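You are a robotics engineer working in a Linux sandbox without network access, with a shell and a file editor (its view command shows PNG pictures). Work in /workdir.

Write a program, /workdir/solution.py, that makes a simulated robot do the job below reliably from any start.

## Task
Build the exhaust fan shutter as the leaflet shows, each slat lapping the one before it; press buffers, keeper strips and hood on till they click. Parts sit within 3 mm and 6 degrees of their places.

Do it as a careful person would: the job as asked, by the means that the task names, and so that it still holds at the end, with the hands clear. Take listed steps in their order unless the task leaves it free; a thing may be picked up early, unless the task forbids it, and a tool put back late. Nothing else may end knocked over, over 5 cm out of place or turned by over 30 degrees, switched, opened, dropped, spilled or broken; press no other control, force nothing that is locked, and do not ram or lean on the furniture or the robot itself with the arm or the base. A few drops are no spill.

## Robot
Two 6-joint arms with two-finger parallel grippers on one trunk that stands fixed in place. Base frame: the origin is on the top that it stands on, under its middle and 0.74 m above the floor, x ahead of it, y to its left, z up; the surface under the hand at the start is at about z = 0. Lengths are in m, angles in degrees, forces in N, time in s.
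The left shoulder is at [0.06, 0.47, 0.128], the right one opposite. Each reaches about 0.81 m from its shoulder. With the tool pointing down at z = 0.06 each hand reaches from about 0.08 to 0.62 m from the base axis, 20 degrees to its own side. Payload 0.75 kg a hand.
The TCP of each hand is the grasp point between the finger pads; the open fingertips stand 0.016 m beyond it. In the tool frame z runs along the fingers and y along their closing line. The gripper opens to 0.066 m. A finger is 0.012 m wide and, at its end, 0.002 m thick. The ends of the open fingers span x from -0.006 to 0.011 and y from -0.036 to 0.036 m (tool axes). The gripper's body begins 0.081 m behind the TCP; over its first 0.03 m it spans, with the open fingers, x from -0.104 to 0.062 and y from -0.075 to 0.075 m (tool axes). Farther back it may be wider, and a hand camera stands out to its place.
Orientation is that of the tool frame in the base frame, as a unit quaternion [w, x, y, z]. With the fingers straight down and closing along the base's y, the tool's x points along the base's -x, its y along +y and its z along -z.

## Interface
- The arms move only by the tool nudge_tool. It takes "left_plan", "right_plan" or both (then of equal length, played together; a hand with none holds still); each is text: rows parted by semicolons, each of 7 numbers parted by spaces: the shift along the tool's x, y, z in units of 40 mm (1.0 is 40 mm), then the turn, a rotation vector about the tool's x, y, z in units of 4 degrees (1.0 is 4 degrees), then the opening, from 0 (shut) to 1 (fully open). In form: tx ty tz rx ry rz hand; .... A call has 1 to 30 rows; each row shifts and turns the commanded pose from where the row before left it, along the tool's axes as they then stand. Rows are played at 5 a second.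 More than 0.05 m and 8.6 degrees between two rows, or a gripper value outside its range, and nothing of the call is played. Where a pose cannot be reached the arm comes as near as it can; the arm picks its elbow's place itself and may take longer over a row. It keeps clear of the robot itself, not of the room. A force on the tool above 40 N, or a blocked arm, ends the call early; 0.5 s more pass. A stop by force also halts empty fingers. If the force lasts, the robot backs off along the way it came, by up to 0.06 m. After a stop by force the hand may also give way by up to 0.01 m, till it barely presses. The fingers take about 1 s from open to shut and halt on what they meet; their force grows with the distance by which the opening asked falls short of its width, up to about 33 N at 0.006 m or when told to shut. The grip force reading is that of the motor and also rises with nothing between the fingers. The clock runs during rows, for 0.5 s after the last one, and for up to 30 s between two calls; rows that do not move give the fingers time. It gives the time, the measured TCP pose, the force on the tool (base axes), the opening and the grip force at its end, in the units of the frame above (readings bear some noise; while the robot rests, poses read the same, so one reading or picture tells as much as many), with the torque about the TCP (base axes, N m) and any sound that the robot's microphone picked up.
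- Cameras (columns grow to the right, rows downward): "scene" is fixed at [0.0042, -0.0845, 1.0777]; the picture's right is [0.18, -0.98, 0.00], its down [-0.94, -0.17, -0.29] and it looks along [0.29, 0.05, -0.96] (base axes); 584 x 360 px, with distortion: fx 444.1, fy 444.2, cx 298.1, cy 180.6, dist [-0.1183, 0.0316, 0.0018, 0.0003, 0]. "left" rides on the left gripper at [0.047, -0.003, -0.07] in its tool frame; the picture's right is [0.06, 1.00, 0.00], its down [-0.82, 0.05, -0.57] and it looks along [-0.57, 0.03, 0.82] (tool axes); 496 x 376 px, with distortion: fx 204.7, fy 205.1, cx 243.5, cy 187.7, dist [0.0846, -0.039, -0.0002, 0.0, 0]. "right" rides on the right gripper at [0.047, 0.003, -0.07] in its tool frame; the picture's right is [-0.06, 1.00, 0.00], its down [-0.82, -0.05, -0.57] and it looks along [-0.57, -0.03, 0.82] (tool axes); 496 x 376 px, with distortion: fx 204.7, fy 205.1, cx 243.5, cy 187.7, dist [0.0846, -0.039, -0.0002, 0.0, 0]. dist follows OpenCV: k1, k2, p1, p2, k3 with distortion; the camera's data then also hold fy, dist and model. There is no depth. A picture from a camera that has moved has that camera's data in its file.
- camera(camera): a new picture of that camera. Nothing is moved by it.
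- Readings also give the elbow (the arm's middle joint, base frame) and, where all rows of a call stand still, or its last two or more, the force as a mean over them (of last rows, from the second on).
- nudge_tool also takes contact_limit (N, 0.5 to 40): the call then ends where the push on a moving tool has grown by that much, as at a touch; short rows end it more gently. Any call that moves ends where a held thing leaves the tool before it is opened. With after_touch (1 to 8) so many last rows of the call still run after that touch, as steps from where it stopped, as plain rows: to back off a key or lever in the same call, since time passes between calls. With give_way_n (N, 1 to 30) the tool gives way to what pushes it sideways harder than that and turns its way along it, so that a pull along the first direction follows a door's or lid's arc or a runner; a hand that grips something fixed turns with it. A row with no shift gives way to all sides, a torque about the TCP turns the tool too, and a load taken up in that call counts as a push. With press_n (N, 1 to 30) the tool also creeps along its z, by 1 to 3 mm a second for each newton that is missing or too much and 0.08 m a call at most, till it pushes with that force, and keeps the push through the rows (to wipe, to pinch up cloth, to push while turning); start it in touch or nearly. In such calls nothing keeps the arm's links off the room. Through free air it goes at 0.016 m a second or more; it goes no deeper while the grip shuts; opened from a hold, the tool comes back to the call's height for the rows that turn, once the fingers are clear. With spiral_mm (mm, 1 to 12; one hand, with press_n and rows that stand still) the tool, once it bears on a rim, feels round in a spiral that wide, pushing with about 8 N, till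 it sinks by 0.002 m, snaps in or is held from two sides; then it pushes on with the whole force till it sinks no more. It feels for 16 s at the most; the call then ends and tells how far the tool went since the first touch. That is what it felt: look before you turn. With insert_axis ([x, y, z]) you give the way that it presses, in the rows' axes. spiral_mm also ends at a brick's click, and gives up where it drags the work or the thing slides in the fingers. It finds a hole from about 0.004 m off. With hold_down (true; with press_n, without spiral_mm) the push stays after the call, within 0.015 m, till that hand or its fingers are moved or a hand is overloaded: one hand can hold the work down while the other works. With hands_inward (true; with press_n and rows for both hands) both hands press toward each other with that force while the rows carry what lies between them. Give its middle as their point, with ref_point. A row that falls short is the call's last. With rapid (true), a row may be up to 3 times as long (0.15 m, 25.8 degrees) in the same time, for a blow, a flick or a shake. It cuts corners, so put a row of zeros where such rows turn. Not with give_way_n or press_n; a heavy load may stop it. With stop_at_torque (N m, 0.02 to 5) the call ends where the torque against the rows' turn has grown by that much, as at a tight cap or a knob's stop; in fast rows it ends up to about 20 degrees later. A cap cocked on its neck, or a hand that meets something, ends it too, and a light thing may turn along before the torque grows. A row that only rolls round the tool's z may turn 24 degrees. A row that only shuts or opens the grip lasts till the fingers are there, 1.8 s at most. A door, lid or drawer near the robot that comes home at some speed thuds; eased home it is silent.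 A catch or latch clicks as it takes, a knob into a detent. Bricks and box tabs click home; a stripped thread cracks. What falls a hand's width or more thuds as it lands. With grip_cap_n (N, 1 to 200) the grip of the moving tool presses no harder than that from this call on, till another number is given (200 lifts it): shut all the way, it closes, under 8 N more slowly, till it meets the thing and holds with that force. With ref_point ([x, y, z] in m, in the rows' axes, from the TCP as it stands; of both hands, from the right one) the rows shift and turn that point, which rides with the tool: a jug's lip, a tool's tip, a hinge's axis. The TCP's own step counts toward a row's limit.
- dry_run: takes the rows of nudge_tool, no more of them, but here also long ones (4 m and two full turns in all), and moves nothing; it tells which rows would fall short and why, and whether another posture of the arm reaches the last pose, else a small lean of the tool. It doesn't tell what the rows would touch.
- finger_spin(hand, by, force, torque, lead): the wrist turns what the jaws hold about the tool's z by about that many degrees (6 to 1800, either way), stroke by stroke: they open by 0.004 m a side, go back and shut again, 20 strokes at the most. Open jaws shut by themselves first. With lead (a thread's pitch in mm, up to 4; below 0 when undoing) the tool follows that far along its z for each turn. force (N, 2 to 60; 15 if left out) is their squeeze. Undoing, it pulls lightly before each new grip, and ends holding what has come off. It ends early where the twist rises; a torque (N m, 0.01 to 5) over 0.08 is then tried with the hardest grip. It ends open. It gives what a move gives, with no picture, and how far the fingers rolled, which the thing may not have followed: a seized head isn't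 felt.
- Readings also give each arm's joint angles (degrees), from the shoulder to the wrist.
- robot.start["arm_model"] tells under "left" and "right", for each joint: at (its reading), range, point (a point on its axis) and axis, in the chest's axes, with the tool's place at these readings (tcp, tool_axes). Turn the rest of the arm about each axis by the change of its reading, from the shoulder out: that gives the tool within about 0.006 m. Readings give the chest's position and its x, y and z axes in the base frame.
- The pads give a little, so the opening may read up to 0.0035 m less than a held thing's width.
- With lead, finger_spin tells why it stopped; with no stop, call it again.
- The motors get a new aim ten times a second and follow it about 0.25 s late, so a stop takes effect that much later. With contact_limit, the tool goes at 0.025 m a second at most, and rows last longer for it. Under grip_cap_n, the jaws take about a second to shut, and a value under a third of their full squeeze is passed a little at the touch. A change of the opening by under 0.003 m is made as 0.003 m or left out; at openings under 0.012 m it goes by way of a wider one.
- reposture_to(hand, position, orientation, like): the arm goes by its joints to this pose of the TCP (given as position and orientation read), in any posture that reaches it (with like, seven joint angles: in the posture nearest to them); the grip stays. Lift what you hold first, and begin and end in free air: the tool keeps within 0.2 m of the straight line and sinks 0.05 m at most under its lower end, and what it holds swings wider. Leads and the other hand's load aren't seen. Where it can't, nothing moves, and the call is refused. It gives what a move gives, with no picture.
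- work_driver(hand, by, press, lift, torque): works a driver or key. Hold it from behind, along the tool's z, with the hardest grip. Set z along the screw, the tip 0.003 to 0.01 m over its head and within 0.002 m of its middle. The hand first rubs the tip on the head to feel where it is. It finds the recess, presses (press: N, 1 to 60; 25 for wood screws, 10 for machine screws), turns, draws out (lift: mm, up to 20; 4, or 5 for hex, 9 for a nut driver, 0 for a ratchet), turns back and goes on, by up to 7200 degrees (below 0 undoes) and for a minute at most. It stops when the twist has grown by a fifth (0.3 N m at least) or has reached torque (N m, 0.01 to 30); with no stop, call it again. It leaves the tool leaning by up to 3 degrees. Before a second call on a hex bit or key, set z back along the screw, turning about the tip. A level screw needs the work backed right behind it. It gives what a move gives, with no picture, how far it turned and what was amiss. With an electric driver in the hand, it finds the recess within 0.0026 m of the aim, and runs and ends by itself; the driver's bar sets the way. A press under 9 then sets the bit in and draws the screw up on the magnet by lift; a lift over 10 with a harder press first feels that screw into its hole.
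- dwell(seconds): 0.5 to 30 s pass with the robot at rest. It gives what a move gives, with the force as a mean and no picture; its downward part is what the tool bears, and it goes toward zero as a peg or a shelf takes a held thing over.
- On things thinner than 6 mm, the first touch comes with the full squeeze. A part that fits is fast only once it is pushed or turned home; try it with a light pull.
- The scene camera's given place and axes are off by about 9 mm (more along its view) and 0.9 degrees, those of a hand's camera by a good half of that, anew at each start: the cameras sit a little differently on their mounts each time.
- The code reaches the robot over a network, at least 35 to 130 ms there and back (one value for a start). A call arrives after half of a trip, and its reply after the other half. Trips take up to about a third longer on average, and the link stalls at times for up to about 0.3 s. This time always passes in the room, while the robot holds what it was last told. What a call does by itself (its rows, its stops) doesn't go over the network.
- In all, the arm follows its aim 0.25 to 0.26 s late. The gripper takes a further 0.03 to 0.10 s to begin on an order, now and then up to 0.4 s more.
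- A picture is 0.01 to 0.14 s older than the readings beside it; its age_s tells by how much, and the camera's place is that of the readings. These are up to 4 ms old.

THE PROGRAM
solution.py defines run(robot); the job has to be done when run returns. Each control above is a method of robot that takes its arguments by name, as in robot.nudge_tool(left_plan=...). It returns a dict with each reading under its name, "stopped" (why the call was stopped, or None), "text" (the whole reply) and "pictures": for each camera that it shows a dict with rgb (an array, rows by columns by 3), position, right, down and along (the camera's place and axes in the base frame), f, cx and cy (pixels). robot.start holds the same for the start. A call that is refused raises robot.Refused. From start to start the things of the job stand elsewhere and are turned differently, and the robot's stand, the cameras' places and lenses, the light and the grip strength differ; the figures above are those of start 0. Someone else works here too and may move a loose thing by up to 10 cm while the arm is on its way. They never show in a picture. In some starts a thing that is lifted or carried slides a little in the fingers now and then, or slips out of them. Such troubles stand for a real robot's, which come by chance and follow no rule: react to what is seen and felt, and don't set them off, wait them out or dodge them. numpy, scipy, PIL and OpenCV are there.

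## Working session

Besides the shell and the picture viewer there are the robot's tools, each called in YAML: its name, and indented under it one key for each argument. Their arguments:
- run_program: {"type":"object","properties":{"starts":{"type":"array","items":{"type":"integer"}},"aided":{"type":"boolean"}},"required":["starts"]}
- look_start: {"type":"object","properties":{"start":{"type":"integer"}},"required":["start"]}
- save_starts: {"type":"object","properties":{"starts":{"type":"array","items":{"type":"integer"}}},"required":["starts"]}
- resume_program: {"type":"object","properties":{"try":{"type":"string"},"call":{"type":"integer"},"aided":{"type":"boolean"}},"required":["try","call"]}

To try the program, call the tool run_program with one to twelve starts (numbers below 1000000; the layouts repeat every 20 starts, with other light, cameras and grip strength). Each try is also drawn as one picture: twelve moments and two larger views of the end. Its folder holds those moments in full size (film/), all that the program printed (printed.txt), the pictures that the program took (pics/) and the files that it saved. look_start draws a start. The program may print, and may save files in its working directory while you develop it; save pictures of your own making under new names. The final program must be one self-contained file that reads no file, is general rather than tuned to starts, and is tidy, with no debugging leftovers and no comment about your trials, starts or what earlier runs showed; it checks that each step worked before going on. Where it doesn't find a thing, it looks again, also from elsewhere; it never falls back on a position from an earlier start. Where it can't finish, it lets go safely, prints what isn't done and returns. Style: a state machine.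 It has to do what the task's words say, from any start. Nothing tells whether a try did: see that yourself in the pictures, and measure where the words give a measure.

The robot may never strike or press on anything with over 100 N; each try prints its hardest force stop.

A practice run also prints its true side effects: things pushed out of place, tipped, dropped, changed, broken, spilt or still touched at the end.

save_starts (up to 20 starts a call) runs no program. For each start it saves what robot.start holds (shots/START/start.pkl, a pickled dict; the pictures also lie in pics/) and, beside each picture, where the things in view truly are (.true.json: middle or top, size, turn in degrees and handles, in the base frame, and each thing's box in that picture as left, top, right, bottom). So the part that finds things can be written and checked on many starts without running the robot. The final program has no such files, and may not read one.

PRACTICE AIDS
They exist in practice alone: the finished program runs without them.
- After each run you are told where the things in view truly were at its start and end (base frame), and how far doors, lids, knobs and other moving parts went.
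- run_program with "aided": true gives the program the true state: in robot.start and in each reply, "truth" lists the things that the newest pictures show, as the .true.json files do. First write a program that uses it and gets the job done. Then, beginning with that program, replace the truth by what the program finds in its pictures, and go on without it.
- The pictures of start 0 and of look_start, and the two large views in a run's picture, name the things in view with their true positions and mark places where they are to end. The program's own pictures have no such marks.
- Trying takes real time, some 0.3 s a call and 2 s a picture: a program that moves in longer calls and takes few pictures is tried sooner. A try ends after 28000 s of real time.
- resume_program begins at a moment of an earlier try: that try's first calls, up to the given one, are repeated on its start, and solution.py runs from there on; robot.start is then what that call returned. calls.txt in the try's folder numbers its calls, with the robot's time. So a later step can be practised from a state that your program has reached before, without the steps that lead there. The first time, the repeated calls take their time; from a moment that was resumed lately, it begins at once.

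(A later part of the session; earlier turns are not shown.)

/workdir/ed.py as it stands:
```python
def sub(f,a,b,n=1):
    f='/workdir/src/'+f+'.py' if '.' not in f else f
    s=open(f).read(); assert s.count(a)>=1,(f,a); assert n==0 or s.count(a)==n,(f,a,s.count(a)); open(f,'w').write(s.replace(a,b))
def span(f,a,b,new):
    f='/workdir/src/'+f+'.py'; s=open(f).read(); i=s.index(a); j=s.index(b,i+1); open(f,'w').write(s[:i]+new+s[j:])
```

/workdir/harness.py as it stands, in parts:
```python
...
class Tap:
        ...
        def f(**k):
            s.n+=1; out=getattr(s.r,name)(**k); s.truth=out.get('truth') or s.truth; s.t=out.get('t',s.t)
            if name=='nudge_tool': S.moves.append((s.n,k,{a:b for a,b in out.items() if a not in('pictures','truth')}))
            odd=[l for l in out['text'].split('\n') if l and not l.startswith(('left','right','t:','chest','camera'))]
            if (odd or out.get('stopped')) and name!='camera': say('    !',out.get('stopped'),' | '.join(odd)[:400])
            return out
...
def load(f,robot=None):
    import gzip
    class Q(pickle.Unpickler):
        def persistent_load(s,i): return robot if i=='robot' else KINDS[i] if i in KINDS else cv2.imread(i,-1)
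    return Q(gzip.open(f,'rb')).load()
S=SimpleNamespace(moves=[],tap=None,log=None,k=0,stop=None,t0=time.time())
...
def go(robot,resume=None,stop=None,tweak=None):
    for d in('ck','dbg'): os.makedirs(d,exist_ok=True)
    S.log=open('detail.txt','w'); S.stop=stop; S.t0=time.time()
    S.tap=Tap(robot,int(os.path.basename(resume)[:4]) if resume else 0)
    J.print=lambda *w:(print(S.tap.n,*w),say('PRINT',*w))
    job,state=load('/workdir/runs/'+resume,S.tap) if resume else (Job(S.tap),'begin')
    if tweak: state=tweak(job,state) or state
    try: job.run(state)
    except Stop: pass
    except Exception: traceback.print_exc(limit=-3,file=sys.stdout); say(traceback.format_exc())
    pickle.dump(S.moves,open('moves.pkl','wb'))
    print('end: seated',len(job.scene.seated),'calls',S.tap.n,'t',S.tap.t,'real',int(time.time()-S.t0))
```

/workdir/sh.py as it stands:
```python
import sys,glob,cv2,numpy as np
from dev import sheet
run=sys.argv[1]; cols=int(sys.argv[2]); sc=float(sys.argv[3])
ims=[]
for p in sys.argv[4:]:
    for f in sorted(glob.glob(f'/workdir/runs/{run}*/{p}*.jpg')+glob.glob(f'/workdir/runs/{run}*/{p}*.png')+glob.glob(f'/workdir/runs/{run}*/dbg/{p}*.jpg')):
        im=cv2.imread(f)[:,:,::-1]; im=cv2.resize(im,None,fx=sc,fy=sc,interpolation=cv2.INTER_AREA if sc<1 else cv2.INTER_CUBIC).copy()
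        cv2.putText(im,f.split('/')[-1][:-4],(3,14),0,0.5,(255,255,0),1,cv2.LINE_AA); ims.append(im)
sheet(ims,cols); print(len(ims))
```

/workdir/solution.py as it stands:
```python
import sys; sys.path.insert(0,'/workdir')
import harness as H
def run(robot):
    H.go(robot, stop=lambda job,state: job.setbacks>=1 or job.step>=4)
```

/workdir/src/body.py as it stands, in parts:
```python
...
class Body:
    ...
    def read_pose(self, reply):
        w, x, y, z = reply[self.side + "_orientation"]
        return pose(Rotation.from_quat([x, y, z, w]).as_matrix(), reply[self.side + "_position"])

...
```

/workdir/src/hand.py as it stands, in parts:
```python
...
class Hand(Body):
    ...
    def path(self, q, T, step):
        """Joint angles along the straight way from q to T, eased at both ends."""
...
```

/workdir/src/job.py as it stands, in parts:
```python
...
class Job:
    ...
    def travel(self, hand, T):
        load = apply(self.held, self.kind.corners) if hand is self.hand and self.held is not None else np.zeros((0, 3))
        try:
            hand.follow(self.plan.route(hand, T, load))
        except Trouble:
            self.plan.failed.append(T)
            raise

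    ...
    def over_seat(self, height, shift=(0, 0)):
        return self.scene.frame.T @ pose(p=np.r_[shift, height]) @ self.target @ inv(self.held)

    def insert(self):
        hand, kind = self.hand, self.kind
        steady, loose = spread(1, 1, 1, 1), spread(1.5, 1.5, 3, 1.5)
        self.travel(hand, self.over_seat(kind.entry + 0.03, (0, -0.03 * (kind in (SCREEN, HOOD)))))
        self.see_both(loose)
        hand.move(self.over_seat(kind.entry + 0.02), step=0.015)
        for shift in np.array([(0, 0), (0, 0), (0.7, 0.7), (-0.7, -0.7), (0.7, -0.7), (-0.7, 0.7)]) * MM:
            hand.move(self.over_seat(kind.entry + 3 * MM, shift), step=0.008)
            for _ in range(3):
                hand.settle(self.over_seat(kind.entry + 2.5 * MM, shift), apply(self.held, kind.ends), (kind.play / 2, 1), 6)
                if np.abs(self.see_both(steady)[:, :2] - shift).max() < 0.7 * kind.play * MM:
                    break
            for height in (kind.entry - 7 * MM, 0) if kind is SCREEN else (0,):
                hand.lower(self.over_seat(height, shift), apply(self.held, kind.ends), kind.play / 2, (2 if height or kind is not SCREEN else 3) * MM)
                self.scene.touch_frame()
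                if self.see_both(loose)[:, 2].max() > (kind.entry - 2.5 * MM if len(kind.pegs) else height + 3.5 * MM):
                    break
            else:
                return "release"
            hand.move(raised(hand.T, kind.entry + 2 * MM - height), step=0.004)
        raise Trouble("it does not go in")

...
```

run_program:
  starts: [0,7,12]
  aided: true

```text
start 0: the program ran to its end; ended at 246 s after 116 calls; force stops 0; side effects: insect screen is still touched; picture: runs/021_start0/film.png
truly, at the start (base frame, m): shutter frame middle [0.337, 0.089, 0.022], turned -85.0 degrees; shutter slat middle [0.242, 0.31, 0.024], turned -90.0 degrees; shutter slat middle [0.306, 0.31, 0.024], turned -90.0 degrees; shutter slat middle [0.37, 0.31, 0.024], turned -90.0 degrees; shutter slat middle [0.434, 0.31, 0.024], turned -90.0 degrees; shutter slat middle [0.498, 0.31, 0.024], turned -90.0 degrees; insect screen middle [0.327, -0.14, 0.024], turned -61.0 degrees; rubber buffer middle [0.462, -0.103, 0.015], turned -167.0 degrees; rubber buffer middle [0.285, -0.37, 0.006], turned -96.0 degrees; keeper strip middle [0.325, -0.267, 0.015], turned -90.0 degrees; keeper strip middle [0.327, -0.415, 0.011], turned -178.0 degrees; rain hood middle [0.472, -0.314, 0.016], turned -78.0 degrees; trim board middle [0.35, -0.205, 0.008], turned -90.0 degrees; slat board middle [0.37, 0.31, 0.011], turned -90.0 degrees; brown plug middle [0.525, -0.218, 0.006], turned 0.0 degrees; leaflet middle [0.635, 0.075, 0.133], turned -90.0 degrees
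truly, at the end (base frame, m): shutter frame middle [0.271, 0.057, 0.022], turned -174.0 degrees; shutter slat middle [0.242, 0.31, 0.024], turned -90.0 degrees; shutter slat middle [0.306, 0.31, 0.024], turned -90.0 degrees; shutter slat middle [0.37, 0.31, 0.024], turned -90.0 degrees; shutter slat middle [0.434, 0.31, 0.024], turned -90.0 degrees; shutter slat middle [0.498, 0.31, 0.024], turned -90.0 degrees; insect screen middle [0.327, -0.141, 0.08], turned -61.0 degrees; rubber buffer middle [0.462, -0.103, 0.015], turned -167.0 degrees; rubber buffer middle [0.285, -0.37, 0.006], turned -96.0 degrees; keeper strip middle [0.325, -0.267, 0.015], turned -90.0 degrees; keeper strip middle [0.327, -0.415, 0.011], turned -178.0 degrees; rain hood middle [0.472, -0.314, 0.016], turned -78.0 degrees; trim board middle [0.35, -0.205, 0.008], turned -90.0 degrees; slat board middle [0.37, 0.31, 0.011], turned -90.0 degrees; brown plug middle [0.525, -0.218, 0.006], turned 0.0 degrees; yellow plug middle [0.554, -0.218, 0.006], turned 0.0 degrees
116 insect screen, insert: a pose is out of reach
end: seated 0 calls 116 t 246.3 real 334

start 7: the program ran to its end; ended at 113 s after 50 calls; force stops 0; side effects: none; picture: runs/021_start7/film.png
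truly, at the start (base frame, m): shutter frame middle [0.285, 0.072, 0.022], turned -101.0 degrees; shutter slat middle [0.198, 0.308, 0.024], turned -92.0 degrees; shutter slat middle [0.262, 0.306, 0.024], turned -92.0 degrees; shutter slat middle [0.326, 0.305, 0.024], turned -92.0 degrees; shutter slat middle [0.39, 0.303, 0.024], turned -92.0 degrees; shutter slat middle [0.454, 0.301, 0.024], turned -92.0 degrees; insect screen middle [0.365, -0.155, 0.024], turned -90.0 degrees; rubber buffer middle [0.263, -0.091, 0.015], turned -37.0 degrees; keeper strip middle [0.263, -0.416, 0.006], turned -58.0 degrees; keeper strip middle [0.254, -0.315, 0.015], turned -84.0 degrees; rain hood middle [0.475, -0.175, 0.027], turned -90.0 degrees; trim board middle [0.35, -0.205, 0.008], turned -90.0 degrees; brown plug middle [0.525, -0.218, 0.006], turned 0.0 degrees; slat board middle [0.326, 0.305, 0.011], turned -92.0 degrees; yellow plug middle [0.554, -0.218, 0.006], turned 0.0 degrees; brown lead middle [0.525, -0.345, 0.003]
truly, at the end (base frame, m): shutter frame middle [0.313, 0.061, 0.022], turned -101.0 degrees; shutter slat middle [0.198, 0.308, 0.024], turned -92.0 degrees; shutter slat middle [0.262, 0.306, 0.024], turned -92.0 degrees; shutter slat middle [0.326, 0.305, 0.024], turned -92.0 degrees; shutter slat middle [0.39, 0.303, 0.024], turned -92.0 degrees; shutter slat middle [0.454, 0.301, 0.024], turned -92.0 degrees; insect screen middle [0.365, -0.155, 0.024], turned -90.0 degrees; rubber buffer middle [0.263, -0.091, 0.015], turned -37.0 degrees; rubber buffer middle [0.202, -0.253, 0.006], turned -99.0 degrees; keeper strip middle [0.263, -0.416, 0.006], turned -58.0 degrees; keeper strip middle [0.254, -0.315, 0.015], turned -84.0 degrees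; rain hood middle [0.475, -0.175, 0.027], turned -90.0 degrees; trim board middle [0.35, -0.205, 0.008], turned -90.0 degrees; leaflet middle [0.634, 0.102, 0.133], turned -92.0 degrees; slat board middle [0.326, 0.305, 0.011], turned -92.0 degrees; brown plug middle [0.525, -0.218, 0.006], turned 0.0 degrees
50 frame, pick: it is not where it was
end: seated 0 calls 50 t 112.8 real 149

start 12: the program ran to its end; ended at 272 s after 127 calls; force stops 0; side effects: insect screen is still touched; picture: runs/021_start12/film.png
truly, at the start (base frame, m): shutter frame middle [0.336, 0.028, 0.022], turned -96.0 degrees; shutter slat middle [0.159, 0.257, 0.024], turned -88.0 degrees; shutter slat middle [0.223, 0.259, 0.024], turned -88.0 degrees; shutter slat middle [0.287, 0.262, 0.024], turned -88.0 degrees; shutter slat middle [0.351, 0.265, 0.024], turned -88.0 degrees; shutter slat middle [0.415, 0.267, 0.024], turned -88.0 degrees; insect screen middle [0.314, -0.203, 0.024], turned -92.0 degrees; keeper strip middle [0.297, -0.313, 0.015], turned 79.0 degrees; keeper strip middle [0.259, -0.452, 0.011], turned 157.0 degrees; rain hood middle [0.495, -0.249, 0.011], turned -35.0 degrees; trim board middle [0.298, -0.252, 0.008], turned -92.0 degrees; slat board middle [0.288, 0.262, 0.011], turned -88.0 degrees; brown plug middle [0.473, -0.271, 0.006], turned -2.0 degrees; leaflet middle [0.585, 0.025, 0.133], turned -90.0 degrees; yellow plug middle [0.501, -0.272, 0.006], turned -2.0 degrees; brown lead middle [0.468, -0.398, 0.003]
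truly, at the end (base frame, m): shutter frame middle [0.272, 0.044, 0.022], turned 180.0 degrees; shutter slat middle [0.159, 0.257, 0.024], turned -88.0 degrees; shutter slat middle [0.223, 0.259, 0.024], turned -88.0 degrees; shutter slat middle [0.287, 0.262, 0.024], turned -88.0 degrees; shutter slat middle [0.351, 0.265, 0.024], turned -88.0 degrees; shutter slat middle [0.415, 0.267, 0.024], turned -88.0 degrees; insect screen middle [0.315, -0.203, 0.078], turned -92.0 degrees; rubber buffer middle [0.175, -0.167, 0.015], turned 174.0 degrees; keeper strip middle [0.297, -0.313, 0.015], turned 79.0 degrees; keeper strip middle [0.259, -0.452, 0.011], turned 157.0 degrees; rain hood middle [0.495, -0.249, 0.011], turned -35.0 degrees; trim board middle [0.298, -0.252, 0.008], turned -92.0 degrees; slat board middle [0.288, 0.262, 0.011], turned -88.0 degrees; brown plug middle [0.473, -0.271, 0.006], turned -2.0 degrees; brown lead middle [0.468, -0.398, 0.003]; yellow lead middle [0.497, -0.399, 0.003]
127 insect screen, insert: a pose is out of reach
end: seated 0 calls 127 t 271.8 real 373
```

```bash
cd /workdir; python - <<'E'
from ed import *
sub('job','''        self.travel(hand, self.over_seat(kind.entry + 0.03, (0, -0.03 * (kind in (SCREEN, HOOD)))))
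''','''        aside = 0.03 * (kind in (SCREEN, HOOD))
        self.travel(hand, min((self.over_seat(kind.entry + 0.03, (0, y)) for y in (-aside, aside, 0)), key=hand.strain))
''')
sub('harness.py','''    S.tap=Tap(robot,int(''','''    if isinstance(resume,(list,tuple)):
        def far(f):
            job,_=load('/workdir/runs/'+f); st=robot.start; d=0
            for h in job.hands:
                if h.side+'_position' in st: d+=np.abs(np.array(st[h.side+'_position'])-h.reply[h.side+'_position']).sum()*(h is job.hand)
                elif h.side in st.get('pictures',{}): d+=np.abs(np.array(st['pictures'][h.side]['position'])-(h.read_pose(h.reply)@h.told_mount)[:3,3]).sum()
            return d
        resume=min(resume,key=far); print('resumed',resume)
    S.tap=Tap(robot,int(''')
E
cat > rs.py <<'E'
import sys,glob
stop=sys.argv[1]; L=[]
for a in sys.argv[2:]:
    run,n=a.split(':'); f=sorted(glob.glob(f'/workdir/runs/{run}/ck/{n}*.pkl'))[0]; L.append(f.split('runs/')[1])
open('/workdir/solution.py','w').write(f'''import sys; sys.path.insert(0,'/workdir')
import harness as H
def run(robot):
    H.go(robot, resume={L or None!r}, stop=lambda job,state: {stop})
'''); print(L)
E
ls runs/021_start0/ck runs/021_start12/ck | tail -n 30 | tr '\n' ' '; grep -v "lower\|vantage" runs/021_start12/detail.txt | cut -c1-150 | sed -n 1,200p | tail -50
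```

```text
0023_find.pkl 0028_calibrate.pkl 0045_pick.pkl 0066_route.pkl 0066_set_down.pkl 0077_find.pkl 0081_calibrate.pkl 0100_find.pkl 0100_next_part.pkl 0104_pick.pkl 0116_insert.pkl 0116_recover.pkl 0116_route.pkl  runs/021_start12/ck: 0000_begin.pkl 0002_survey.pkl 0023_find.pkl 0028_calibrate.pkl 0048_pick.pkl 0071_route.pkl 0071_set_down.pkl 0083_find.pkl 0088_calibrate.pkl 0109_find.pkl 0109_next_part.pkl 0114_pick.pkl 0127_insert.pkl 0127_recover.pkl 0127_route.pkl 26   examine frame 0.49 84 [66. 47. 91. 46.] W0.91 m0.91 w0.84 c1.00 s1.1 n698
28   examine frame 0.531 84 [61. 46. 84. 44.] W0.84 m0.85 w0.77 c1.00 s3.0 n638
28   sight frame W0.86 m0.84 w0.76 c1.00 s0.6 n637 [-1.6  0.2 -0.2  0.1 -0.   0. ]
28 STATE calibrate frame 0 t=46.4 real=62
30   sight frame W0.88 m0.87 w0.81 c1.00 s0.7 n648 [ 0.2  0.6  0.3  0.2 -0.1  0. ]
32   sight frame W0.90 m0.90 w0.80 c1.00 s0.6 n682 [-0.3 -0.3 -0.1  0.1  0.1  0.1]
34   sight frame W0.91 m0.90 w0.83 c1.00 s0.4 n696 [ 0.3 -0.1  0.  -0.   0.  -0.1]
37   sight frame W0.87 m0.86 w0.78 c0.99 s0.6 n629 [ 0.  -0.  -0.2  0.1  0.  -0.1]
41   sight frame W0.96 m0.96 w0.93 c0.99 s0.5 n556 [-7.1 -0.7  2.7  0.5  1.6 -0.1]
43   sight frame W0.92 m0.92 w0.84 c0.99 s0.5 n799 [ 0.3 -0.5 -1.2  0.1 -0.  -0.1]
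45   sight frame W0.92 m0.92 w0.86 c0.99 s0.6 n788 [0.2 0.9 0.3 0.3 0.2 0. ]
48   sight frame W0.95 m0.95 w0.91 c0.99 s0.8 n553 [ 0.5 -0.2 -0.6  0.  -0.2  0.1]
48 STATE pick frame 0 t=102.7 real=138
48   pick left 1.5 1 0 0 0.013 sunk 0
53   sight frame W0.85 m0.85 w0.73 c0.98 s0.6 n511 [ 0.2 -0.2  0.3 -0.1 -0.1  0.1]
69   grip 20 20
71   held W0.80 m0.79 w0.62 c1.00 s0.2 n361 [ 0.6 -0.1 -0.1  0.3 -0.1  0.1]
71 STATE route frame 0 t=142.9 real=185
71   route 0 12.1
71 STATE set_down frame 0 t=142.9 real=185
83 STATE find frame 0 t=167.3 real=226
83   leads [(0.37, [0.05, 0.464]), (0.32, [0.578, 0.131]), (0.32, [0.359, 0.197]), (0.31, [0.314, 0.275]), (0.29, [0.53, -0.178])]
86   examine frame 0.517 90 [45. 87. 41. 65.] W0.87 m0.87 w0.78 c1.00 s1.7 n649
88   examine frame 0.548 90 [48. 90. 46. 66.] W0.90 m0.90 w0.83 c0.99 s0.7 n683
88   sight frame W0.88 m0.88 w0.78 c1.00 s0.5 n649 [-0.2 -0.3 -0.   0.1  0.   0.1]
88 STATE calibrate frame 0 t=185.1 real=254
90   sight frame W0.90 m0.89 w0.83 c0.99 s0.4 n690 [ 0.1  0.1 -0.2  0.  -0.  -0. ]
92   sight frame W0.83 m0.85 w0.65 c0.99 s0.8 n708 [ 0.1  0.1 -0.2  0.1 -0.1  0. ]
94   sight frame W0.86 m0.85 w0.72 c1.00 s0.3 n705 [ 0.3 -0.1 -0.   0.  -0.  -0. ]
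97   sight frame W0.88 m0.88 w0.77 c1.00 s0.4 n820 [ 0.   0.  -0.1  0.1 -0.   0. ]
101   sight frame W0.88 m0.89 w0.76 c1.00 s0.9 n824 [-0.4  0.1  0.7  0.2 -0.1 -0. ]
103   sight frame W0.92 m0.92 w0.85 c0.99 s0.7 n594 [ 0.8 -0.1  0.   0.  -0.  -0.1]
106   sight frame W0.89 m0.87 w0.83 c1.00 s0.3 n644 [-0.1  0.  -0.1 -0.   0.   0. ]
109   sight frame W0.94 m0.93 w0.89 c1.00 s0.7 n705 [-0.5 -0.1  0.1  0.1  0.  -0.1]
109 STATE next_part frame 0 t=241.5 real=329
109 STATE find insect screen 0 t=241.5 real=329
109   leads [(0.6, [0.317, -0.205])]
112   examine insect screen 0.615 90 [86. 58.] W0.86 m0.93 w0.86 c0.72 s1.1 n464
114   examine insect screen 0.608 90 [81. 62.] W0.81 m0.90 w0.80 c0.63 s1.1 n432
114   sight insect screen W0.81 m0.90 w0.80 c0.63 s0.3 n431 [ 0.2 -0.1 -0.1  0.1 -0.1 -0. ]
114 STATE pick insect screen 0 t=258.1 real=353
114   pick right 1.13 1 0.018 10 0.013 sunk 0
116   sight insect screen W0.80 m0.90 w0.78 c0.64 s0.4 n450 [-0.3  0.1 -0.   0.1 -0.   0. ]
125   grip 10.7 12
127   held W0.83 m0.90 w0.85 c0.69 s0.5 n451 [-0.   0.1  0.9  0.1 -0.2  0.1]
127 STATE route insect screen 0 t=271.8 real=373
127   route 0 12.1
127 STATE insert insect screen 0 t=271.8 real=373
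127 PRINT insect screen, insert: a pose is out of reach
127 STATE recover insect screen 0 t=271.8 real=373
```

```bash
cd /workdir; python rs.py 'job.setbacks>=2 or job.step>=4' 021_start0:0116_insert 021_start12:0127_insert
```

```text
['021_start0/ck/0116_insert.pkl', '021_start12/ck/0127_insert.pkl']
```

resume_program:
  try: "021_start0"
  call: 116
  aided: true

```text
start 0: the program ran to its end; ended at 606 s after 250 calls; force stops 0; side effects: none; picture: runs/022_start0/film.png
truly, at the start (base frame, m): shutter frame middle [0.337, 0.089, 0.022], turned -85.0 degrees; shutter slat middle [0.242, 0.31, 0.024], turned -90.0 degrees; shutter slat middle [0.306, 0.31, 0.024], turned -90.0 degrees; shutter slat middle [0.37, 0.31, 0.024], turned -90.0 degrees; shutter slat middle [0.434, 0.31, 0.024], turned -90.0 degrees; shutter slat middle [0.498, 0.31, 0.024], turned -90.0 degrees; insect screen middle [0.327, -0.14, 0.024], turned -61.0 degrees; rubber buffer middle [0.462, -0.103, 0.015], turned -167.0 degrees; rubber buffer middle [0.285, -0.37, 0.006], turned -96.0 degrees; keeper strip middle [0.325, -0.267, 0.015], turned -90.0 degrees; keeper strip middle [0.327, -0.415, 0.011], turned -178.0 degrees; rain hood middle [0.472, -0.314, 0.016], turned -78.0 degrees; trim board middle [0.35, -0.205, 0.008], turned -90.0 degrees; slat board middle [0.37, 0.31, 0.011], turned -90.0 degrees; brown plug middle [0.525, -0.218, 0.006], turned 0.0 degrees; leaflet middle [0.635, 0.075, 0.133], turned -90.0 degrees
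truly, at the end (base frame, m): shutter frame middle [0.27, 0.053, 0.022], turned -174.0 degrees; shutter slat middle [0.242, 0.31, 0.024], turned -90.0 degrees; shutter slat middle [0.306, 0.31, 0.024], turned -90.0 degrees; shutter slat middle [0.37, 0.31, 0.024], turned -90.0 degrees; shutter slat middle [0.263, 0.114, 0.033], turned -173.0 degrees; shutter slat middle [0.498, 0.31, 0.024], turned -90.0 degrees; insect screen middle [0.27, 0.051, 0.012], turned -174.0 degrees; rubber buffer middle [0.221, 0.127, 0.025], turned -158.0 degrees; rubber buffer middle [0.3, 0.136, 0.025], turned 33.0 degrees; keeper strip middle [0.325, -0.267, 0.015], turned -90.0 degrees; keeper strip middle [0.327, -0.415, 0.011], turned -178.0 degrees; rain hood middle [0.472, -0.314, 0.016], turned -78.0 degrees; trim board middle [0.35, -0.205, 0.008], turned -90.0 degrees; slat board middle [0.37, 0.31, 0.011], turned -90.0 degrees; brown lead middle [0.525, -0.345, 0.003]; brown plug middle [0.525, -0.218, 0.006], turned 0.0 degrees
resumed 021_start0/ck/0116_insert.pkl
193 buffer, insert: the frame is not where it was
end: seated 4 calls 366 t 605.9 real 642
```

```bash
cd /workdir; cat runs/022*/detail.txt | grep -v vantage | cut -c1-170
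```

```text
116 STATE insert insect screen 0 t=246.4 real=0
119   held W0.81 m0.88 w0.74 c0.75 s0.3 n508 [-0.1  0.4 -0.1 -0.1 -0.  -0.2]
119   sight frame W0.84 m0.87 w0.64 c1.00 s0.8 n62 [ 0.2 -0.3  0.1 -0.2 -0.1 -0. ]
119   off [[-1.9, 29.9, 56.0], [-1.0, 29.0, 57.0]]
128   held W0.83 m0.87 w0.80 c0.76 s0.2 n461 [-0.   0.   0.   0.1  0.  -0.1]
128   sight frame W0.87 m0.88 w0.70 c1.00 s0.4 n107 [-0.1  0.1 -0.   0.   0.1 -0. ]
128   off [[0.2, 0.1, 31.7], [-0.2, 0.5, 32.5]]
129       lower 8.4 [ 0.97  1.35  8.63 -0.38 -1.11  0.23] F [ 2.3  6.5 -0.6]
130       lower 7.38 [ 0.28  0.47  7.57 -0.58 -0.91  0.22] F [ 2.9  7.1 -0.8]
131       lower 5.65 [-1.1   0.58  5.76 -0.34 -0.53 -0.18] F [ 2.6  5.9 -1.1]
132       lower 5.65 [-1.12  0.54  5.76 -0.31 -0.54 -0.17] F [ 2.4  5.9 -0.5]
133       lower 3.09 [ 0.34 -0.49  3.31 -0.32 -1.09  0.01] F [ 1.9  4.3 -0.9]
134       lower 3.01 [ 1.26 -0.57  3.09 -0.01 -0.38  0.03] F [ 2.4  3.7 -1. ]
135       lower 1.4 [ 0.85 -0.46  1.45  0.1  -0.26  0.08] F [ 2.1  4.8 -0.5]
136       lower -1.16 [-0.12 -1.01 -1.28  0.33  0.57  0.13] F [ 2.2  3.5 -1.3]
137   held W0.87 m0.90 w0.83 c0.84 s0.1 n462 [-0.1 -0.  -0.   0.1 -0.   0. ]
137   sight frame W0.88 m0.89 w0.74 c1.00 s0.5 n159 [-0.1 -0.1 -0.3 -0.1  0.  -0.1]
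137   off [[0.7, 0.6, 21.9], [0.1, 1.2, 21.9]]
138       lower 22.4 [ 0.57  0.12 22.33  0.84  0.4  -0.08] F [ 1.   3.6 -0.9]
139       lower 16.5 [ 0.   -1.84 16.43  0.57  0.45 -0.01] F [1.7 4.6 0.4]
140       lower 13.9 [ 0.16 -0.6  13.8   0.97  0.44  0.08] F [0.5 0.5 0.9]
141       lower 9 [-0.94 -2.02  8.83  0.22  0.77  0.12] F [-0.5 -2.6  0.4]
142       lower 3.87 [ 0.68 -1.38  3.79 -0.66  0.29  0.03] F [-1.8 -5.7 -0.8]
143       lower 3.43 [-0.06  0.76  3.53 -0.48 -0.52  0.06] F [ 0.1 -0.5  0.8]
144       lower 1.25 [ 0.51  0.29  1.47 -0.83 -1.1  -0.06] F [-0.6 -2.1  2.8]
145       lower 1.05 [ 0.52  0.2   1.27 -0.83 -1.1  -0.17] F [0.3 0.7 2.7]
146       lower 0.161 [ 0.49  0.42  0.4  -0.81 -1.21 -0.15] F [1.7 1.  3.7]
147   held W0.85 m0.90 w0.78 c0.81 s0.4 n464 [-0.2  0.2  0.2  0.7  0.7  0.1]
147   sight frame W0.86 m0.85 w0.72 c1.00 s0.6 n96 [ 0.2 -0.4 -0.4  0.   0.1  0. ]
147   off [[-0.7, -0.5, 0.9], [-0.5, -0.8, -0.0]]
147 STATE release insect screen 0 t=287.3 real=73
150 STATE check insect screen 0 t=291.9 real=81
152   sight frame W0.92 m0.92 w0.85 c1.00 s0.4 n548 [-0.   0.4  0.   0.  -0.1 -0.1]
152   seated W0.64 m0.78 w0.55 c0.44 s0.8 n321 [-0.3 -0.2 -0.9  0.2  0.  -0.6]
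152   check [[-0.3, 0.8, -0.6], [1.1, -0.5, -1.1]] 0.237 0
152 STATE next_part insect screen 0 t=294.6 real=86
152 STATE find buffer 1 t=294.6 real=86
152   leads [(0.79, [0.468, -0.1]), (0.78, [0.286, -0.366]), (0.51, [0.63, 0.26]), (0.48, [0.638, 0.224]), (0.44, [0.61, 0.226])]
155   examine buffer 0.875 0 [96. 69. 66. 76. 74.] W0.96 m0.98 w0.97 c0.91 s0.9 n66
158   examine buffer 0.849 0 [95. 77. 68. 67. 67.] W0.95 m0.97 w0.96 c0.91 s0.7 n65
158   sight buffer W0.94 m0.97 w0.96 c0.90 s1.9 n66 [ 1.4  1.6  0.3  0.7 -0.9  1. ]
160   sight buffer W0.95 m0.97 w0.95 c0.92 s0.9 n43 [ 0.3  0.6 -0.  -0.  -0.5  0.1]
160   hollow {1: np.float32(-0.036145125)}
160 STATE pick buffer 1 t=315.8 real=114
160   pick right 1.89 -1 0 -20 0.013 sunk 0.00263
163   sight buffer W0.93 m0.97 w0.96 c0.82 s1.3 n81 [-0.5  1.3  0.1 -0.   0.2 -0.9]
165       lower 10.8 [-0.15 -0.27 10.8   0.21 -0.12 -0.38] F [0.5 0.5 0.7]
166       lower 6.97 [-0.24 -0.22  6.96  0.24 -0.23 -0.5 ] F [0.3 0.2 1.4]
167       lower 3.53 [-0.31 -0.62  3.52  0.15 -0.02 -0.4 ] F [ 0.3 -0.1  1.3]
168       lower 0.434 [-0.18 -0.09  0.43  0.2   0.08 -0.43] F [-1.4 -1.4  3.3]
169   grip 10.6 12.2
171   held W0.87 m0.96 w0.95 c0.61 s1.0 n42 [ 0.4  0.7  0.4 -1.5 -1.7 -0.5]
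171 STATE route buffer 1 t=333.6 real=140
171   route 0.318 12.2
171 STATE insert buffer 1 t=333.6 real=140
173   held W0.82 m0.91 w0.85 c0.62 s0.6 n44 [-0.1 -0.   0.1  0.8  1.3  0.1]
173   sight frame W0.84 m0.87 w0.63 c1.00 s1.0 n294 [-0.1 -1.1  0.2 -0.1  0.   0.2]
173   off [[0.2, 1.1, 31.2]]
182   held W0.76 m0.88 w0.78 c0.49 s0.3 n44 [-0.1  0.2 -0.2 -0.   0.1 -0. ]
182   sight frame W0.89 m0.89 w0.77 c1.00 s0.7 n255 [ 0.2 -0.1  0.2 -0.1 -0.1  0. ]
182   off [[-0.1, 0.5, 11.2]]
183       lower 10.6 [ 0.03  0.23 10.57  0.58 -0.24 -0.45] F [1.9 4.8 0.1]
184       lower 10.2 [-0.12  0.33 10.15  0.66 -0.2  -0.38] F [0.8 5.  0.6]
185       lower 7.75 [-1.18  0.17  7.72  0.73 -0.46 -0.03] F [2.1 5.3 0.2]
186       lower 5.62 [-0.48  0.04  5.58  0.85 -0.68 -0.02] F [2.2 4.9 0.3]
187       lower 4.65 [-0.65 -0.32  4.6   0.98 -0.66 -0.17] F [2.6 5.2 1.7]
188       lower 4.74 [-0.55 -0.33  4.7   0.99 -0.66 -0.17] F [0.6 2.1 0.2]
189       lower 3.3 [-0.2   0.63  3.24  1.37 -0.75 -0.39] F [1.8 5.1 2.1]
190       lower 1.77 [-0.5   0.88  1.69  1.67 -0.85 -0.35] F [3.  8.1 1.2]
191       lower 1.27 [-0.64  0.46  1.2   1.68 -0.89 -0.35] F [2.  8.  1.3]
192       lower 0.237 [-1.34 -1.16  0.19  1.13 -0.84 -0.28] F [0.5 5.2 1. ]
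193   held W0.86 m0.94 w0.87 c0.68 s0.3 n44 [-0.  -0.3  0.2  0.1  0.6  0.2]
193   sight frame W0.64 m0.65 w0.31 c1.00 s1.8 n256 [-1.2 -0.3 -0.9  0.3  0.3 -0.3]
193   sight frame W0.64 m0.65 w0.31 c1.00 s1.8 n256 [-1.2 -0.3 -0.9  0.3  0.3 -0.3]
193   sight frame W0.64 m0.65 w0.31 c1.00 s1.8 n256 [-1.2 -0.3 -0.9  0.3  0.3 -0.3]
193 PRINT buffer, insert: the frame is not where it was
193 STATE recover buffer 1 t=356.8 real=191
195 STATE set_down buffer 1 t=361.4 real=201
195   parking 1.15 [[ 0.81 -0.5  -0.3   0.14] [-0.47 -0.87  0.17 -0.07] [-0.34  0.   -0.94  0.02] [ 0.    0.    0.    1.  ]]
199       lower 14.2 [ 0.6  -0.05 14.21 -0.17 -0.09 -0.15] F [-0.1  0.5  0.6]
200       lower 11.6 [-1.23  0.41 11.62 -0.31 -0.03  0.06] F [-0.7  0.2  1.5]
201       lower 8.06 [-0.57 -0.73  8.07 -0.09 -0.33  0.04] F [ 0.7  0.5 -0.6]
202       lower 6.23 [-0.54 -0.01  6.24 -0.01 -0.45 -0.06] F [-0.5  0.4  0.8]
203       lower 5.02 [-0.19  0.18  5.03  0.   -0.45 -0.05] F [0.4 0.4 1.9]
204       lower 2.84 [-0.16  0.59  2.85  0.11 -0.45 -0.03] F [ 0.3 -0.6  4.9]
205       lower 2.84 [-0.17  0.6   2.85  0.09 -0.44 -0.14] F [ 0.2 -0.5  8.2]
209 STATE find buffer 1 t=383.4 real=241
209   leads [(0.78, [0.286, -0.364]), (0.5, [0.63, 0.26]), (0.48, [0.638, 0.224]), (0.44, [0.61, 0.226])]
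212   examine buffer 0.644 0 [93. 67. 69. 71. 68.] W0.93 m0.98 w0.98 c0.81 s1.5 n45
214   examine buffer 0.787 0 [87. 62. 59. 68. 67.] W0.87 m0.96 w0.96 c0.62 s1.6 n62
214   sight buffer W0.87 m0.97 w0.96 c0.61 s1.7 n62 [-0.4  1.4 -1.9  1.2  0.5 -0.7]
216   sight buffer W0.88 m0.97 w0.96 c0.64 s1.1 n57 [-0.4  0.7 -0.5  0.5  0.3  0.2]
216   hollow {1: np.float32(-0.022641908)}
216 STATE pick buffer 1 t=400.6 real=265
216   pick right 1.86 1 0 -20 0.013 sunk 0.00375
219   sight buffer W0.86 m0.95 w0.93 c0.64 s1.2 n80 [-0.6 -0.7  0.7 -0.5 -0.1 -0.1]
221       lower 10.5 [ 0.5   0.34 10.48  0.08 -0.21 -0.17] F [0.  0.3 0.8]
222       lower 3.56 [-0.62 -1.65  3.55 -0.58  0.1  -0.11] F [-0.1 -0.2  0.3]
223       lower 0.941 [ 0.42  0.1   0.95 -0.05 -0.15 -0.27] F [-0.9 -0.5  1.7]
224       lower 0.918 [ 0.4   0.07  0.92 -0.06 -0.04 -0.29] F [-0.3 -0.5  3.2]
225       lower 0.94 [ 0.51  0.1   0.94  0.06 -0.11 -0.18] F [-1.  -1.   3.6]
227   grip 10.6 12.2
229   held W0.82 m0.93 w0.90 c0.55 s1.3 n44 [-0.4  0.   1.2 -3.  -0.3  0.6]
229 STATE route buffer 1 t=420.1 real=296
229   route 0.0973 12.2
229 STATE insert buffer 1 t=420.1 real=296
231   held W0.85 m0.95 w0.92 c0.60 s0.4 n44 [ 0.1 -0.  -0.2  0.5 -0.8 -0.5]
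231   sight frame W0.92 m0.92 w0.85 c1.00 s1.0 n248 [-0.  -2.  -0.5 -0.   0.   0.8]
231   off [[-2.4, -3.5, 43.4]]
240   held W0.74 m0.86 w0.69 c0.57 s0.7 n44 [ 0.   0.   0.   0.  -0.7 -0.1]
240   sight frame W0.86 m0.87 w0.71 c1.00 s0.3 n256 [-0.1 -0.2  0.1 -0.  -0.  -0. ]
240   off [[-0.4, -1.3, 11.6]]
247   held W0.80 m0.90 w0.72 c0.70 s0.8 n45 [ 0.1 -0.1  0.1  0.4 -0.7 -0.1]
247   sight frame W0.92 m0.92 w0.84 c1.00 s0.4 n241 [ 0.1 -0.1  0.1 -0.  -0.1 -0. ]
247   off [[0.8, 2.3, 5.7]]
254   held W0.77 m0.89 w0.76 c0.55 s0.5 n44 [-0.1  0.2 -0.2  0.1  0.3 -0. ]
254   sight frame W0.86 m0.87 w0.69 c1.00 s0.6 n256 [ 0.2 -0.   0.1  0.  -0.1 -0. ]
254   off [[-0.1, 0.1, 11.2]]
255       lower 10.5 [-0.57 -0.47 10.46  0.39 -0.87 -0.06] F [-1.2 -2.2 -0.1]
256       lower 7.53 [-0.57 -0.66  7.54  0.16 -0.76 -0.1 ] F [-2.5 -4.1 -0.1]
257       lower 4.96 [-0.11  0.46  4.97  0.12 -0.84 -0.11] F [-2.5 -6.  -0.3]
258       lower 4.91 [-0.03  0.55  4.92  0.09 -0.55 -0.5 ] F [-1.1 -4.4  1.8]
259       lower 3.96 [-0.46  1.27  3.96  0.27 -0.63 -0.58] F [0.7 1.7 1.1]
260       lower 0.114 [-1.49  1.24  0.12  0.01 -0.54 -0.19] F [-2.  -4.1  0.3]
261   held W0.85 m0.91 w0.75 c0.86 s0.6 n45 [ 0.3 -0.5  0.4 -0.8 -0.8 -0.5]
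261   sight frame W0.91 m0.91 w0.83 c1.00 s0.2 n229 [-0.2 -0.2 -0.1  0.  -0.  -0. ]
261   off [[0.7, -1.0, 0.5]]
261 STATE release buffer 1 t=451.7 real=361
262       press 10 [0.9 3.1 5. ] [226.63 129.5   42.27] []
263       press 17 [ 1.9  2.9 13. ] [226.82 129.6   42.07] []
264     ! None heard: snap
264       press 24 [-0.5 -0.8 16.4] [227.07 129.79  41.05] ['heard: snap']
267 STATE check buffer 1 t=460.4 real=380
269   sight frame W0.91 m0.91 w0.83 c1.00 s0.4 n307 [ 0.3  0.1  0.   0.  -0.1  0.1]
269   seated W0.87 m0.94 w0.94 c0.66 s1.5 n34 [-0.4  0.3 -2.  -1.9 -1.2  0.1]
269   check [[0.3, -0.3, -2.0]] 2.24 1
269 STATE next_part buffer 1 t=462.4 real=384
269 STATE find buffer 2 t=462.4 real=384
269   leads [(0.78, [0.286, -0.364]), (0.49, [0.628, 0.262]), (0.48, [0.638, 0.224]), (0.44, [0.61, 0.226])]
272   examine buffer 0.809 0 [93. 71. 65. 73. 67.] W0.93 m0.97 w0.96 c0.85 s1.4 n63
274   examine buffer 0.778 0 [93. 74. 66. 70. 66.] W0.93 m0.98 w0.96 c0.85 s1.8 n61
274   sight buffer W0.92 m0.96 w0.93 c0.85 s1.2 n63 [-0.4 -0.7  0.3 -0.9  0.3 -2.1]
276   sight buffer W0.93 m0.96 w0.94 c0.88 s0.8 n67 [0.1 0.6 0.2 0.5 0.  1.5]
276   hollow {1: np.float32(-0.0032822655)}
276 STATE pick buffer 2 t=481.0 real=412
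276   pick right 2.41 -1 0 28 0.013 sunk 0.00337
278   sight buffer W0.99 m0.99 w0.99 c0.97 s0.2 n44 [ 0.  -0.2 -0.1 -0.   0.  -0.5]
280       lower 8.8 [-0.81 -1.21  8.85 -0.52  0.64 -0.45] F [ 0.1 -0.3  1.2]
281       lower 4.07 [-0.25  0.82  4.18 -0.42  0.93  0.1 ] F [-1.1 -0.1  0.8]
282       lower 1.25 [-0.4   0.79  1.38 -0.67  1.24  0.17] F [-5.4 -0.8 11. ]
284   grip 10.6 12.1
286   held W0.89 m0.97 w0.96 c0.69 s1.0 n29 [-0.3  0.5  1.8 -0.2 -0.1  0. ]
286 STATE route buffer 2 t=497.8 real=437
286   route 0.448 12.2
286 STATE insert buffer 2 t=497.8 real=437
289   held W0.82 m0.91 w0.88 c0.58 s0.6 n28 [ 0.1 -0.3 -0.3 -0.5 -1.  -0.9]
289   sight frame W0.86 m0.88 w0.71 c1.00 s1.3 n172 [-0.5  0.5  0.3 -0.1  0.3  0.1]
289   off [[-2.0, 1.5, 30.6]]
298   held W0.78 m0.88 w0.75 c0.61 s0.1 n29 [ 0.1  0.  -0.   0.   0.   0. ]
298   sight frame W0.88 m0.90 w0.76 c1.00 s1.6 n170 [-0.1  0.3  0.2 -0.1  0.3  0.2]
298   off [[0.5, -0.3, 10.1]]
299       lower 8.73 [-0.13 -0.13  8.74 -0.05 -0.17  0.05] F [-3.1 -4.1  0. ]
300       lower 5.77 [ 1.02 -0.21  5.85 -0.4  -0.25 -0.3 ] F [-3.5 -5.   0.6]
301       lower 5.85 [ 0.3   1.24  5.85  0.02  0.   -0.33] F [-0.9 -1.5  1.2]
302       lower 5.69 [ 0.56  1.51  5.68  0.08 -0.15 -0.35] F [1.8 1.1 8.7]
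303   held W0.79 m0.89 w0.76 c0.63 s0.2 n29 [-0.1  0.   0.2  0.2  0.2  0.3]
303   sight frame W0.88 m0.90 w0.74 c1.00 s0.8 n156 [-0.1 -0.4  0.5 -0.2  0.   0. ]
303   off [[-0.9, -1.7, 5.9]]
312   held W0.88 m0.96 w0.96 c0.62 s0.2 n29 [-0.   0.  -0.2  0.  -0.   0. ]
312   sight frame W0.90 m0.91 w0.78 c0.99 s1.3 n174 [-0.1  0.5  0.2 -0.1  0.2 -0. ]
312   off [[-0.4, 0.3, 9.5]]
313       lower 9.52 [-0.61 -0.44  9.43  0.5  -0.13  0.17] F [1.8 4.5 0.5]
314       lower 6.03 [ 0.09 -0.32  5.91  0.68 -0.26 -0.29] F [ 3.6  4.  -0.3]
315       lower 3.75 [-0.08 -0.59  3.63  0.75 -0.33 -0.26] F [ 3.   4.9 -0.6]
316       lower 0.193 [-0.7  -0.62 -0.02  1.23 -0.28 -0.17] F [3.9 5.6 0. ]
317   held W0.87 m0.95 w0.95 c0.61 s0.2 n29 [ 0.  -0.   0.3  0.   0.1  0.2]
317   sight frame W0.86 m0.88 w0.70 c0.99 s0.8 n161 [-0.4 -0.3  0.6 -0.1  0.  -0.1]
317   off [[0.3, -0.0, 0.5]]
317 STATE release buffer 2 t=534.1 real=509
318       press 10 [3.1 4.3 7.4] [306.96 127.85  36.17] []
319       press 17 [ 3.   3.  10.9] [306.7  127.43  35.97] []
320       press 24 [ 0.8  1.4 15.1] [306.84 127.31  35.87] []
321     ! None heard: snap
321       press 31 [ 2.8  8.5 19.9] [307.15 127.06  34.88] ['heard: snap']
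324 STATE check buffer 2 t=544.4 real=531
326   sight frame W0.86 m0.89 w0.68 c1.00 s0.9 n461 [-0.9 -1.9 -0.2  0.1 -0.   0.1]
326   seated W0.89 m0.95 w0.94 c0.73 s1.5 n32 [ 0.5 -0.3 -2.4 -0.1  1.6  0. ]
326   check [[-0.5, 0.3, -2.4]] 1.62 1
326 STATE next_part buffer 2 t=547.5 real=537
326 STATE find slat 3 t=547.5 real=537
326   leads [(0.93, [0.437, 0.311]), (0.92, [0.311, 0.311]), (0.9, [0.377, 0.311]), (0.89, [0.248, 0.311]), (0.82, [0.473, -0.313])]
329   examine slat 0.897 90 [47. 77. 62. 61.] W0.81 m0.86 w0.74 c0.78 s1.0 n303
331   examine slat 0.896 90 [66. 94. 65. 59.] W0.95 m0.95 w0.91 c0.99 s1.3 n291
331   sight slat W0.81 m0.86 w0.75 c0.77 s0.3 n301 [-0.1  0.2 -0.1 -0.  -0.3 -0. ]
331 STATE pick slat 3 t=561.4 real=558
331   pick left 0 1 0.028 0 0.013 sunk 0
333   sight slat W0.93 m0.93 w0.89 c0.99 s0.8 n348 [ 0.3  0.3 -0.2  0.3 -0.3  0.1]
335       lower 12 [ 0.34 -0.08 12.03  0.18  0.13 -0.04] F [-1.8  0.5  0.5]
336       lower 8.45 [-0.09  0.02  8.45  0.02 -0.04 -0.05] F [0.1 0.8 1.2]
337       lower 2.67 [-0.68  1.11  2.69  0.18  0.27 -0.06] F [-0.6 -0.3  1.6]
338       lower 0.167 [-0.48  0.9   0.18  0.24  0.36 -0.07] F [0.3 0.9 0.2]
339   grip 36 36.8
341   held W0.88 m0.87 w0.80 c0.99 s0.6 n364 [ 0.3  0.2  0.8  0.1 -0.5 -0.5]
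341 STATE route slat 3 t=577.1 real=583
341   route 0 12.1
341 STATE insert slat 3 t=577.1 real=583
343   held W0.85 m0.85 w0.70 c0.99 s0.1 n367 [ 0.  -0.1 -0.1  0.1 -0.1 -0.1]
343   sight frame W0.90 m0.91 w0.80 c1.00 s1.6 n171 [0.1 0.6 0.3 0.2 0.2 0. ]
343   off [[-1.4, -0.1, 33.5], [-1.3, -0.4, 35.9]]
352   held W0.86 m0.87 w0.73 c0.99 s0.2 n367 [-0.1 -0.   0.   0.1 -0.   0. ]
352   sight frame W0.89 m0.89 w0.77 c1.00 s0.8 n210 [-0.1 -0.2  0.3  0.   0.1  0. ]
352   off [[0.3, -0.3, 9.7], [0.3, 0.7, 10.7]]
353       lower 8.22 [ 0.97  0.18  7.84 -1.55 -0.16 -0.01] F [ 1.3 -3.6 -0.9]
354       lower 7.21 [ 0.97  0.38  6.77 -1.77 -0.19  0.1 ] F [ 1.4 -2.2 -0.7]
355       lower 5.24 [-0.73  0.09  4.87 -2.11  0.15  0.  ] F [ 1.5 -2.6 -0.7]
356       lower 2.57 [ 0.14  1.06  2.   -2.34 -0.23  0.22] F [ 2.1 -2.5 -1.6]
357       lower 1.24 [ 0.25  1.14  0.56 -2.66 -0.31 -0.27] F [ 1.1 -3.5 -0.9]
358       lower 1.04 [ 0.14  1.26  0.35 -2.68 -0.32 -0.16] F [ 0.8 -2.5 -0.4]
359       lower 1.04 [ 0.04  1.16  0.35 -2.68 -0.32 -0.16] F [ 0.  -0.9 -0.7]
360       lower -0.779 [-0.01  0.5  -1.77 -3.11 -0.82  0.27] F [ 1.5 -2.6  0. ]
361   held W0.88 m0.88 w0.76 c1.00 s0.1 n364 [ 0.   0.1  0.1 -0.1 -0.1  0.1]
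361   sight frame W0.88 m0.88 w0.75 c1.00 s0.6 n234 [-0.  -0.   0.1  0.1  0.1 -0. ]
361   off [[-0.2, 0.6, -1.4], [-0.2, -0.4, 0.1]]
361 STATE release slat 3 t=599.1 real=628
364 STATE check slat 3 t=603.8 real=637
366   sight frame W0.96 m0.96 w0.93 c1.00 s0.6 n396 [-0.3 -0.2 -0.4  0.1  0.  -0.1]
366   seated W0.87 m0.89 w0.76 c1.00 s1.9 n221 [-0.2  0.3 -0.1  3.7 -0.5 -0.3]
366   check [[0.2, -1.1, -2.3], [0.2, -0.3, 0.2]] 3.74 0
366 STATE next_part slat 3 t=605.9 real=642
366 STATE find slat 4 t=605.9 real=642
```

```bash
cd /workdir; python sh.py 022 2 0.75 0182_*sight 0193_*2*sight 0261_*sight 0366_*seated | tail -1; ls runs/022_start0/dbg | grep 0193
```

```text
6
0193_22_held.jpg
0193_22_held.pkl
0193_23_sight.jpg
0193_23_sight.pkl
0193_24_sight.jpg
0193_24_sight.pkl
0193_25_sight.jpg
0193_25_sight.pkl
```

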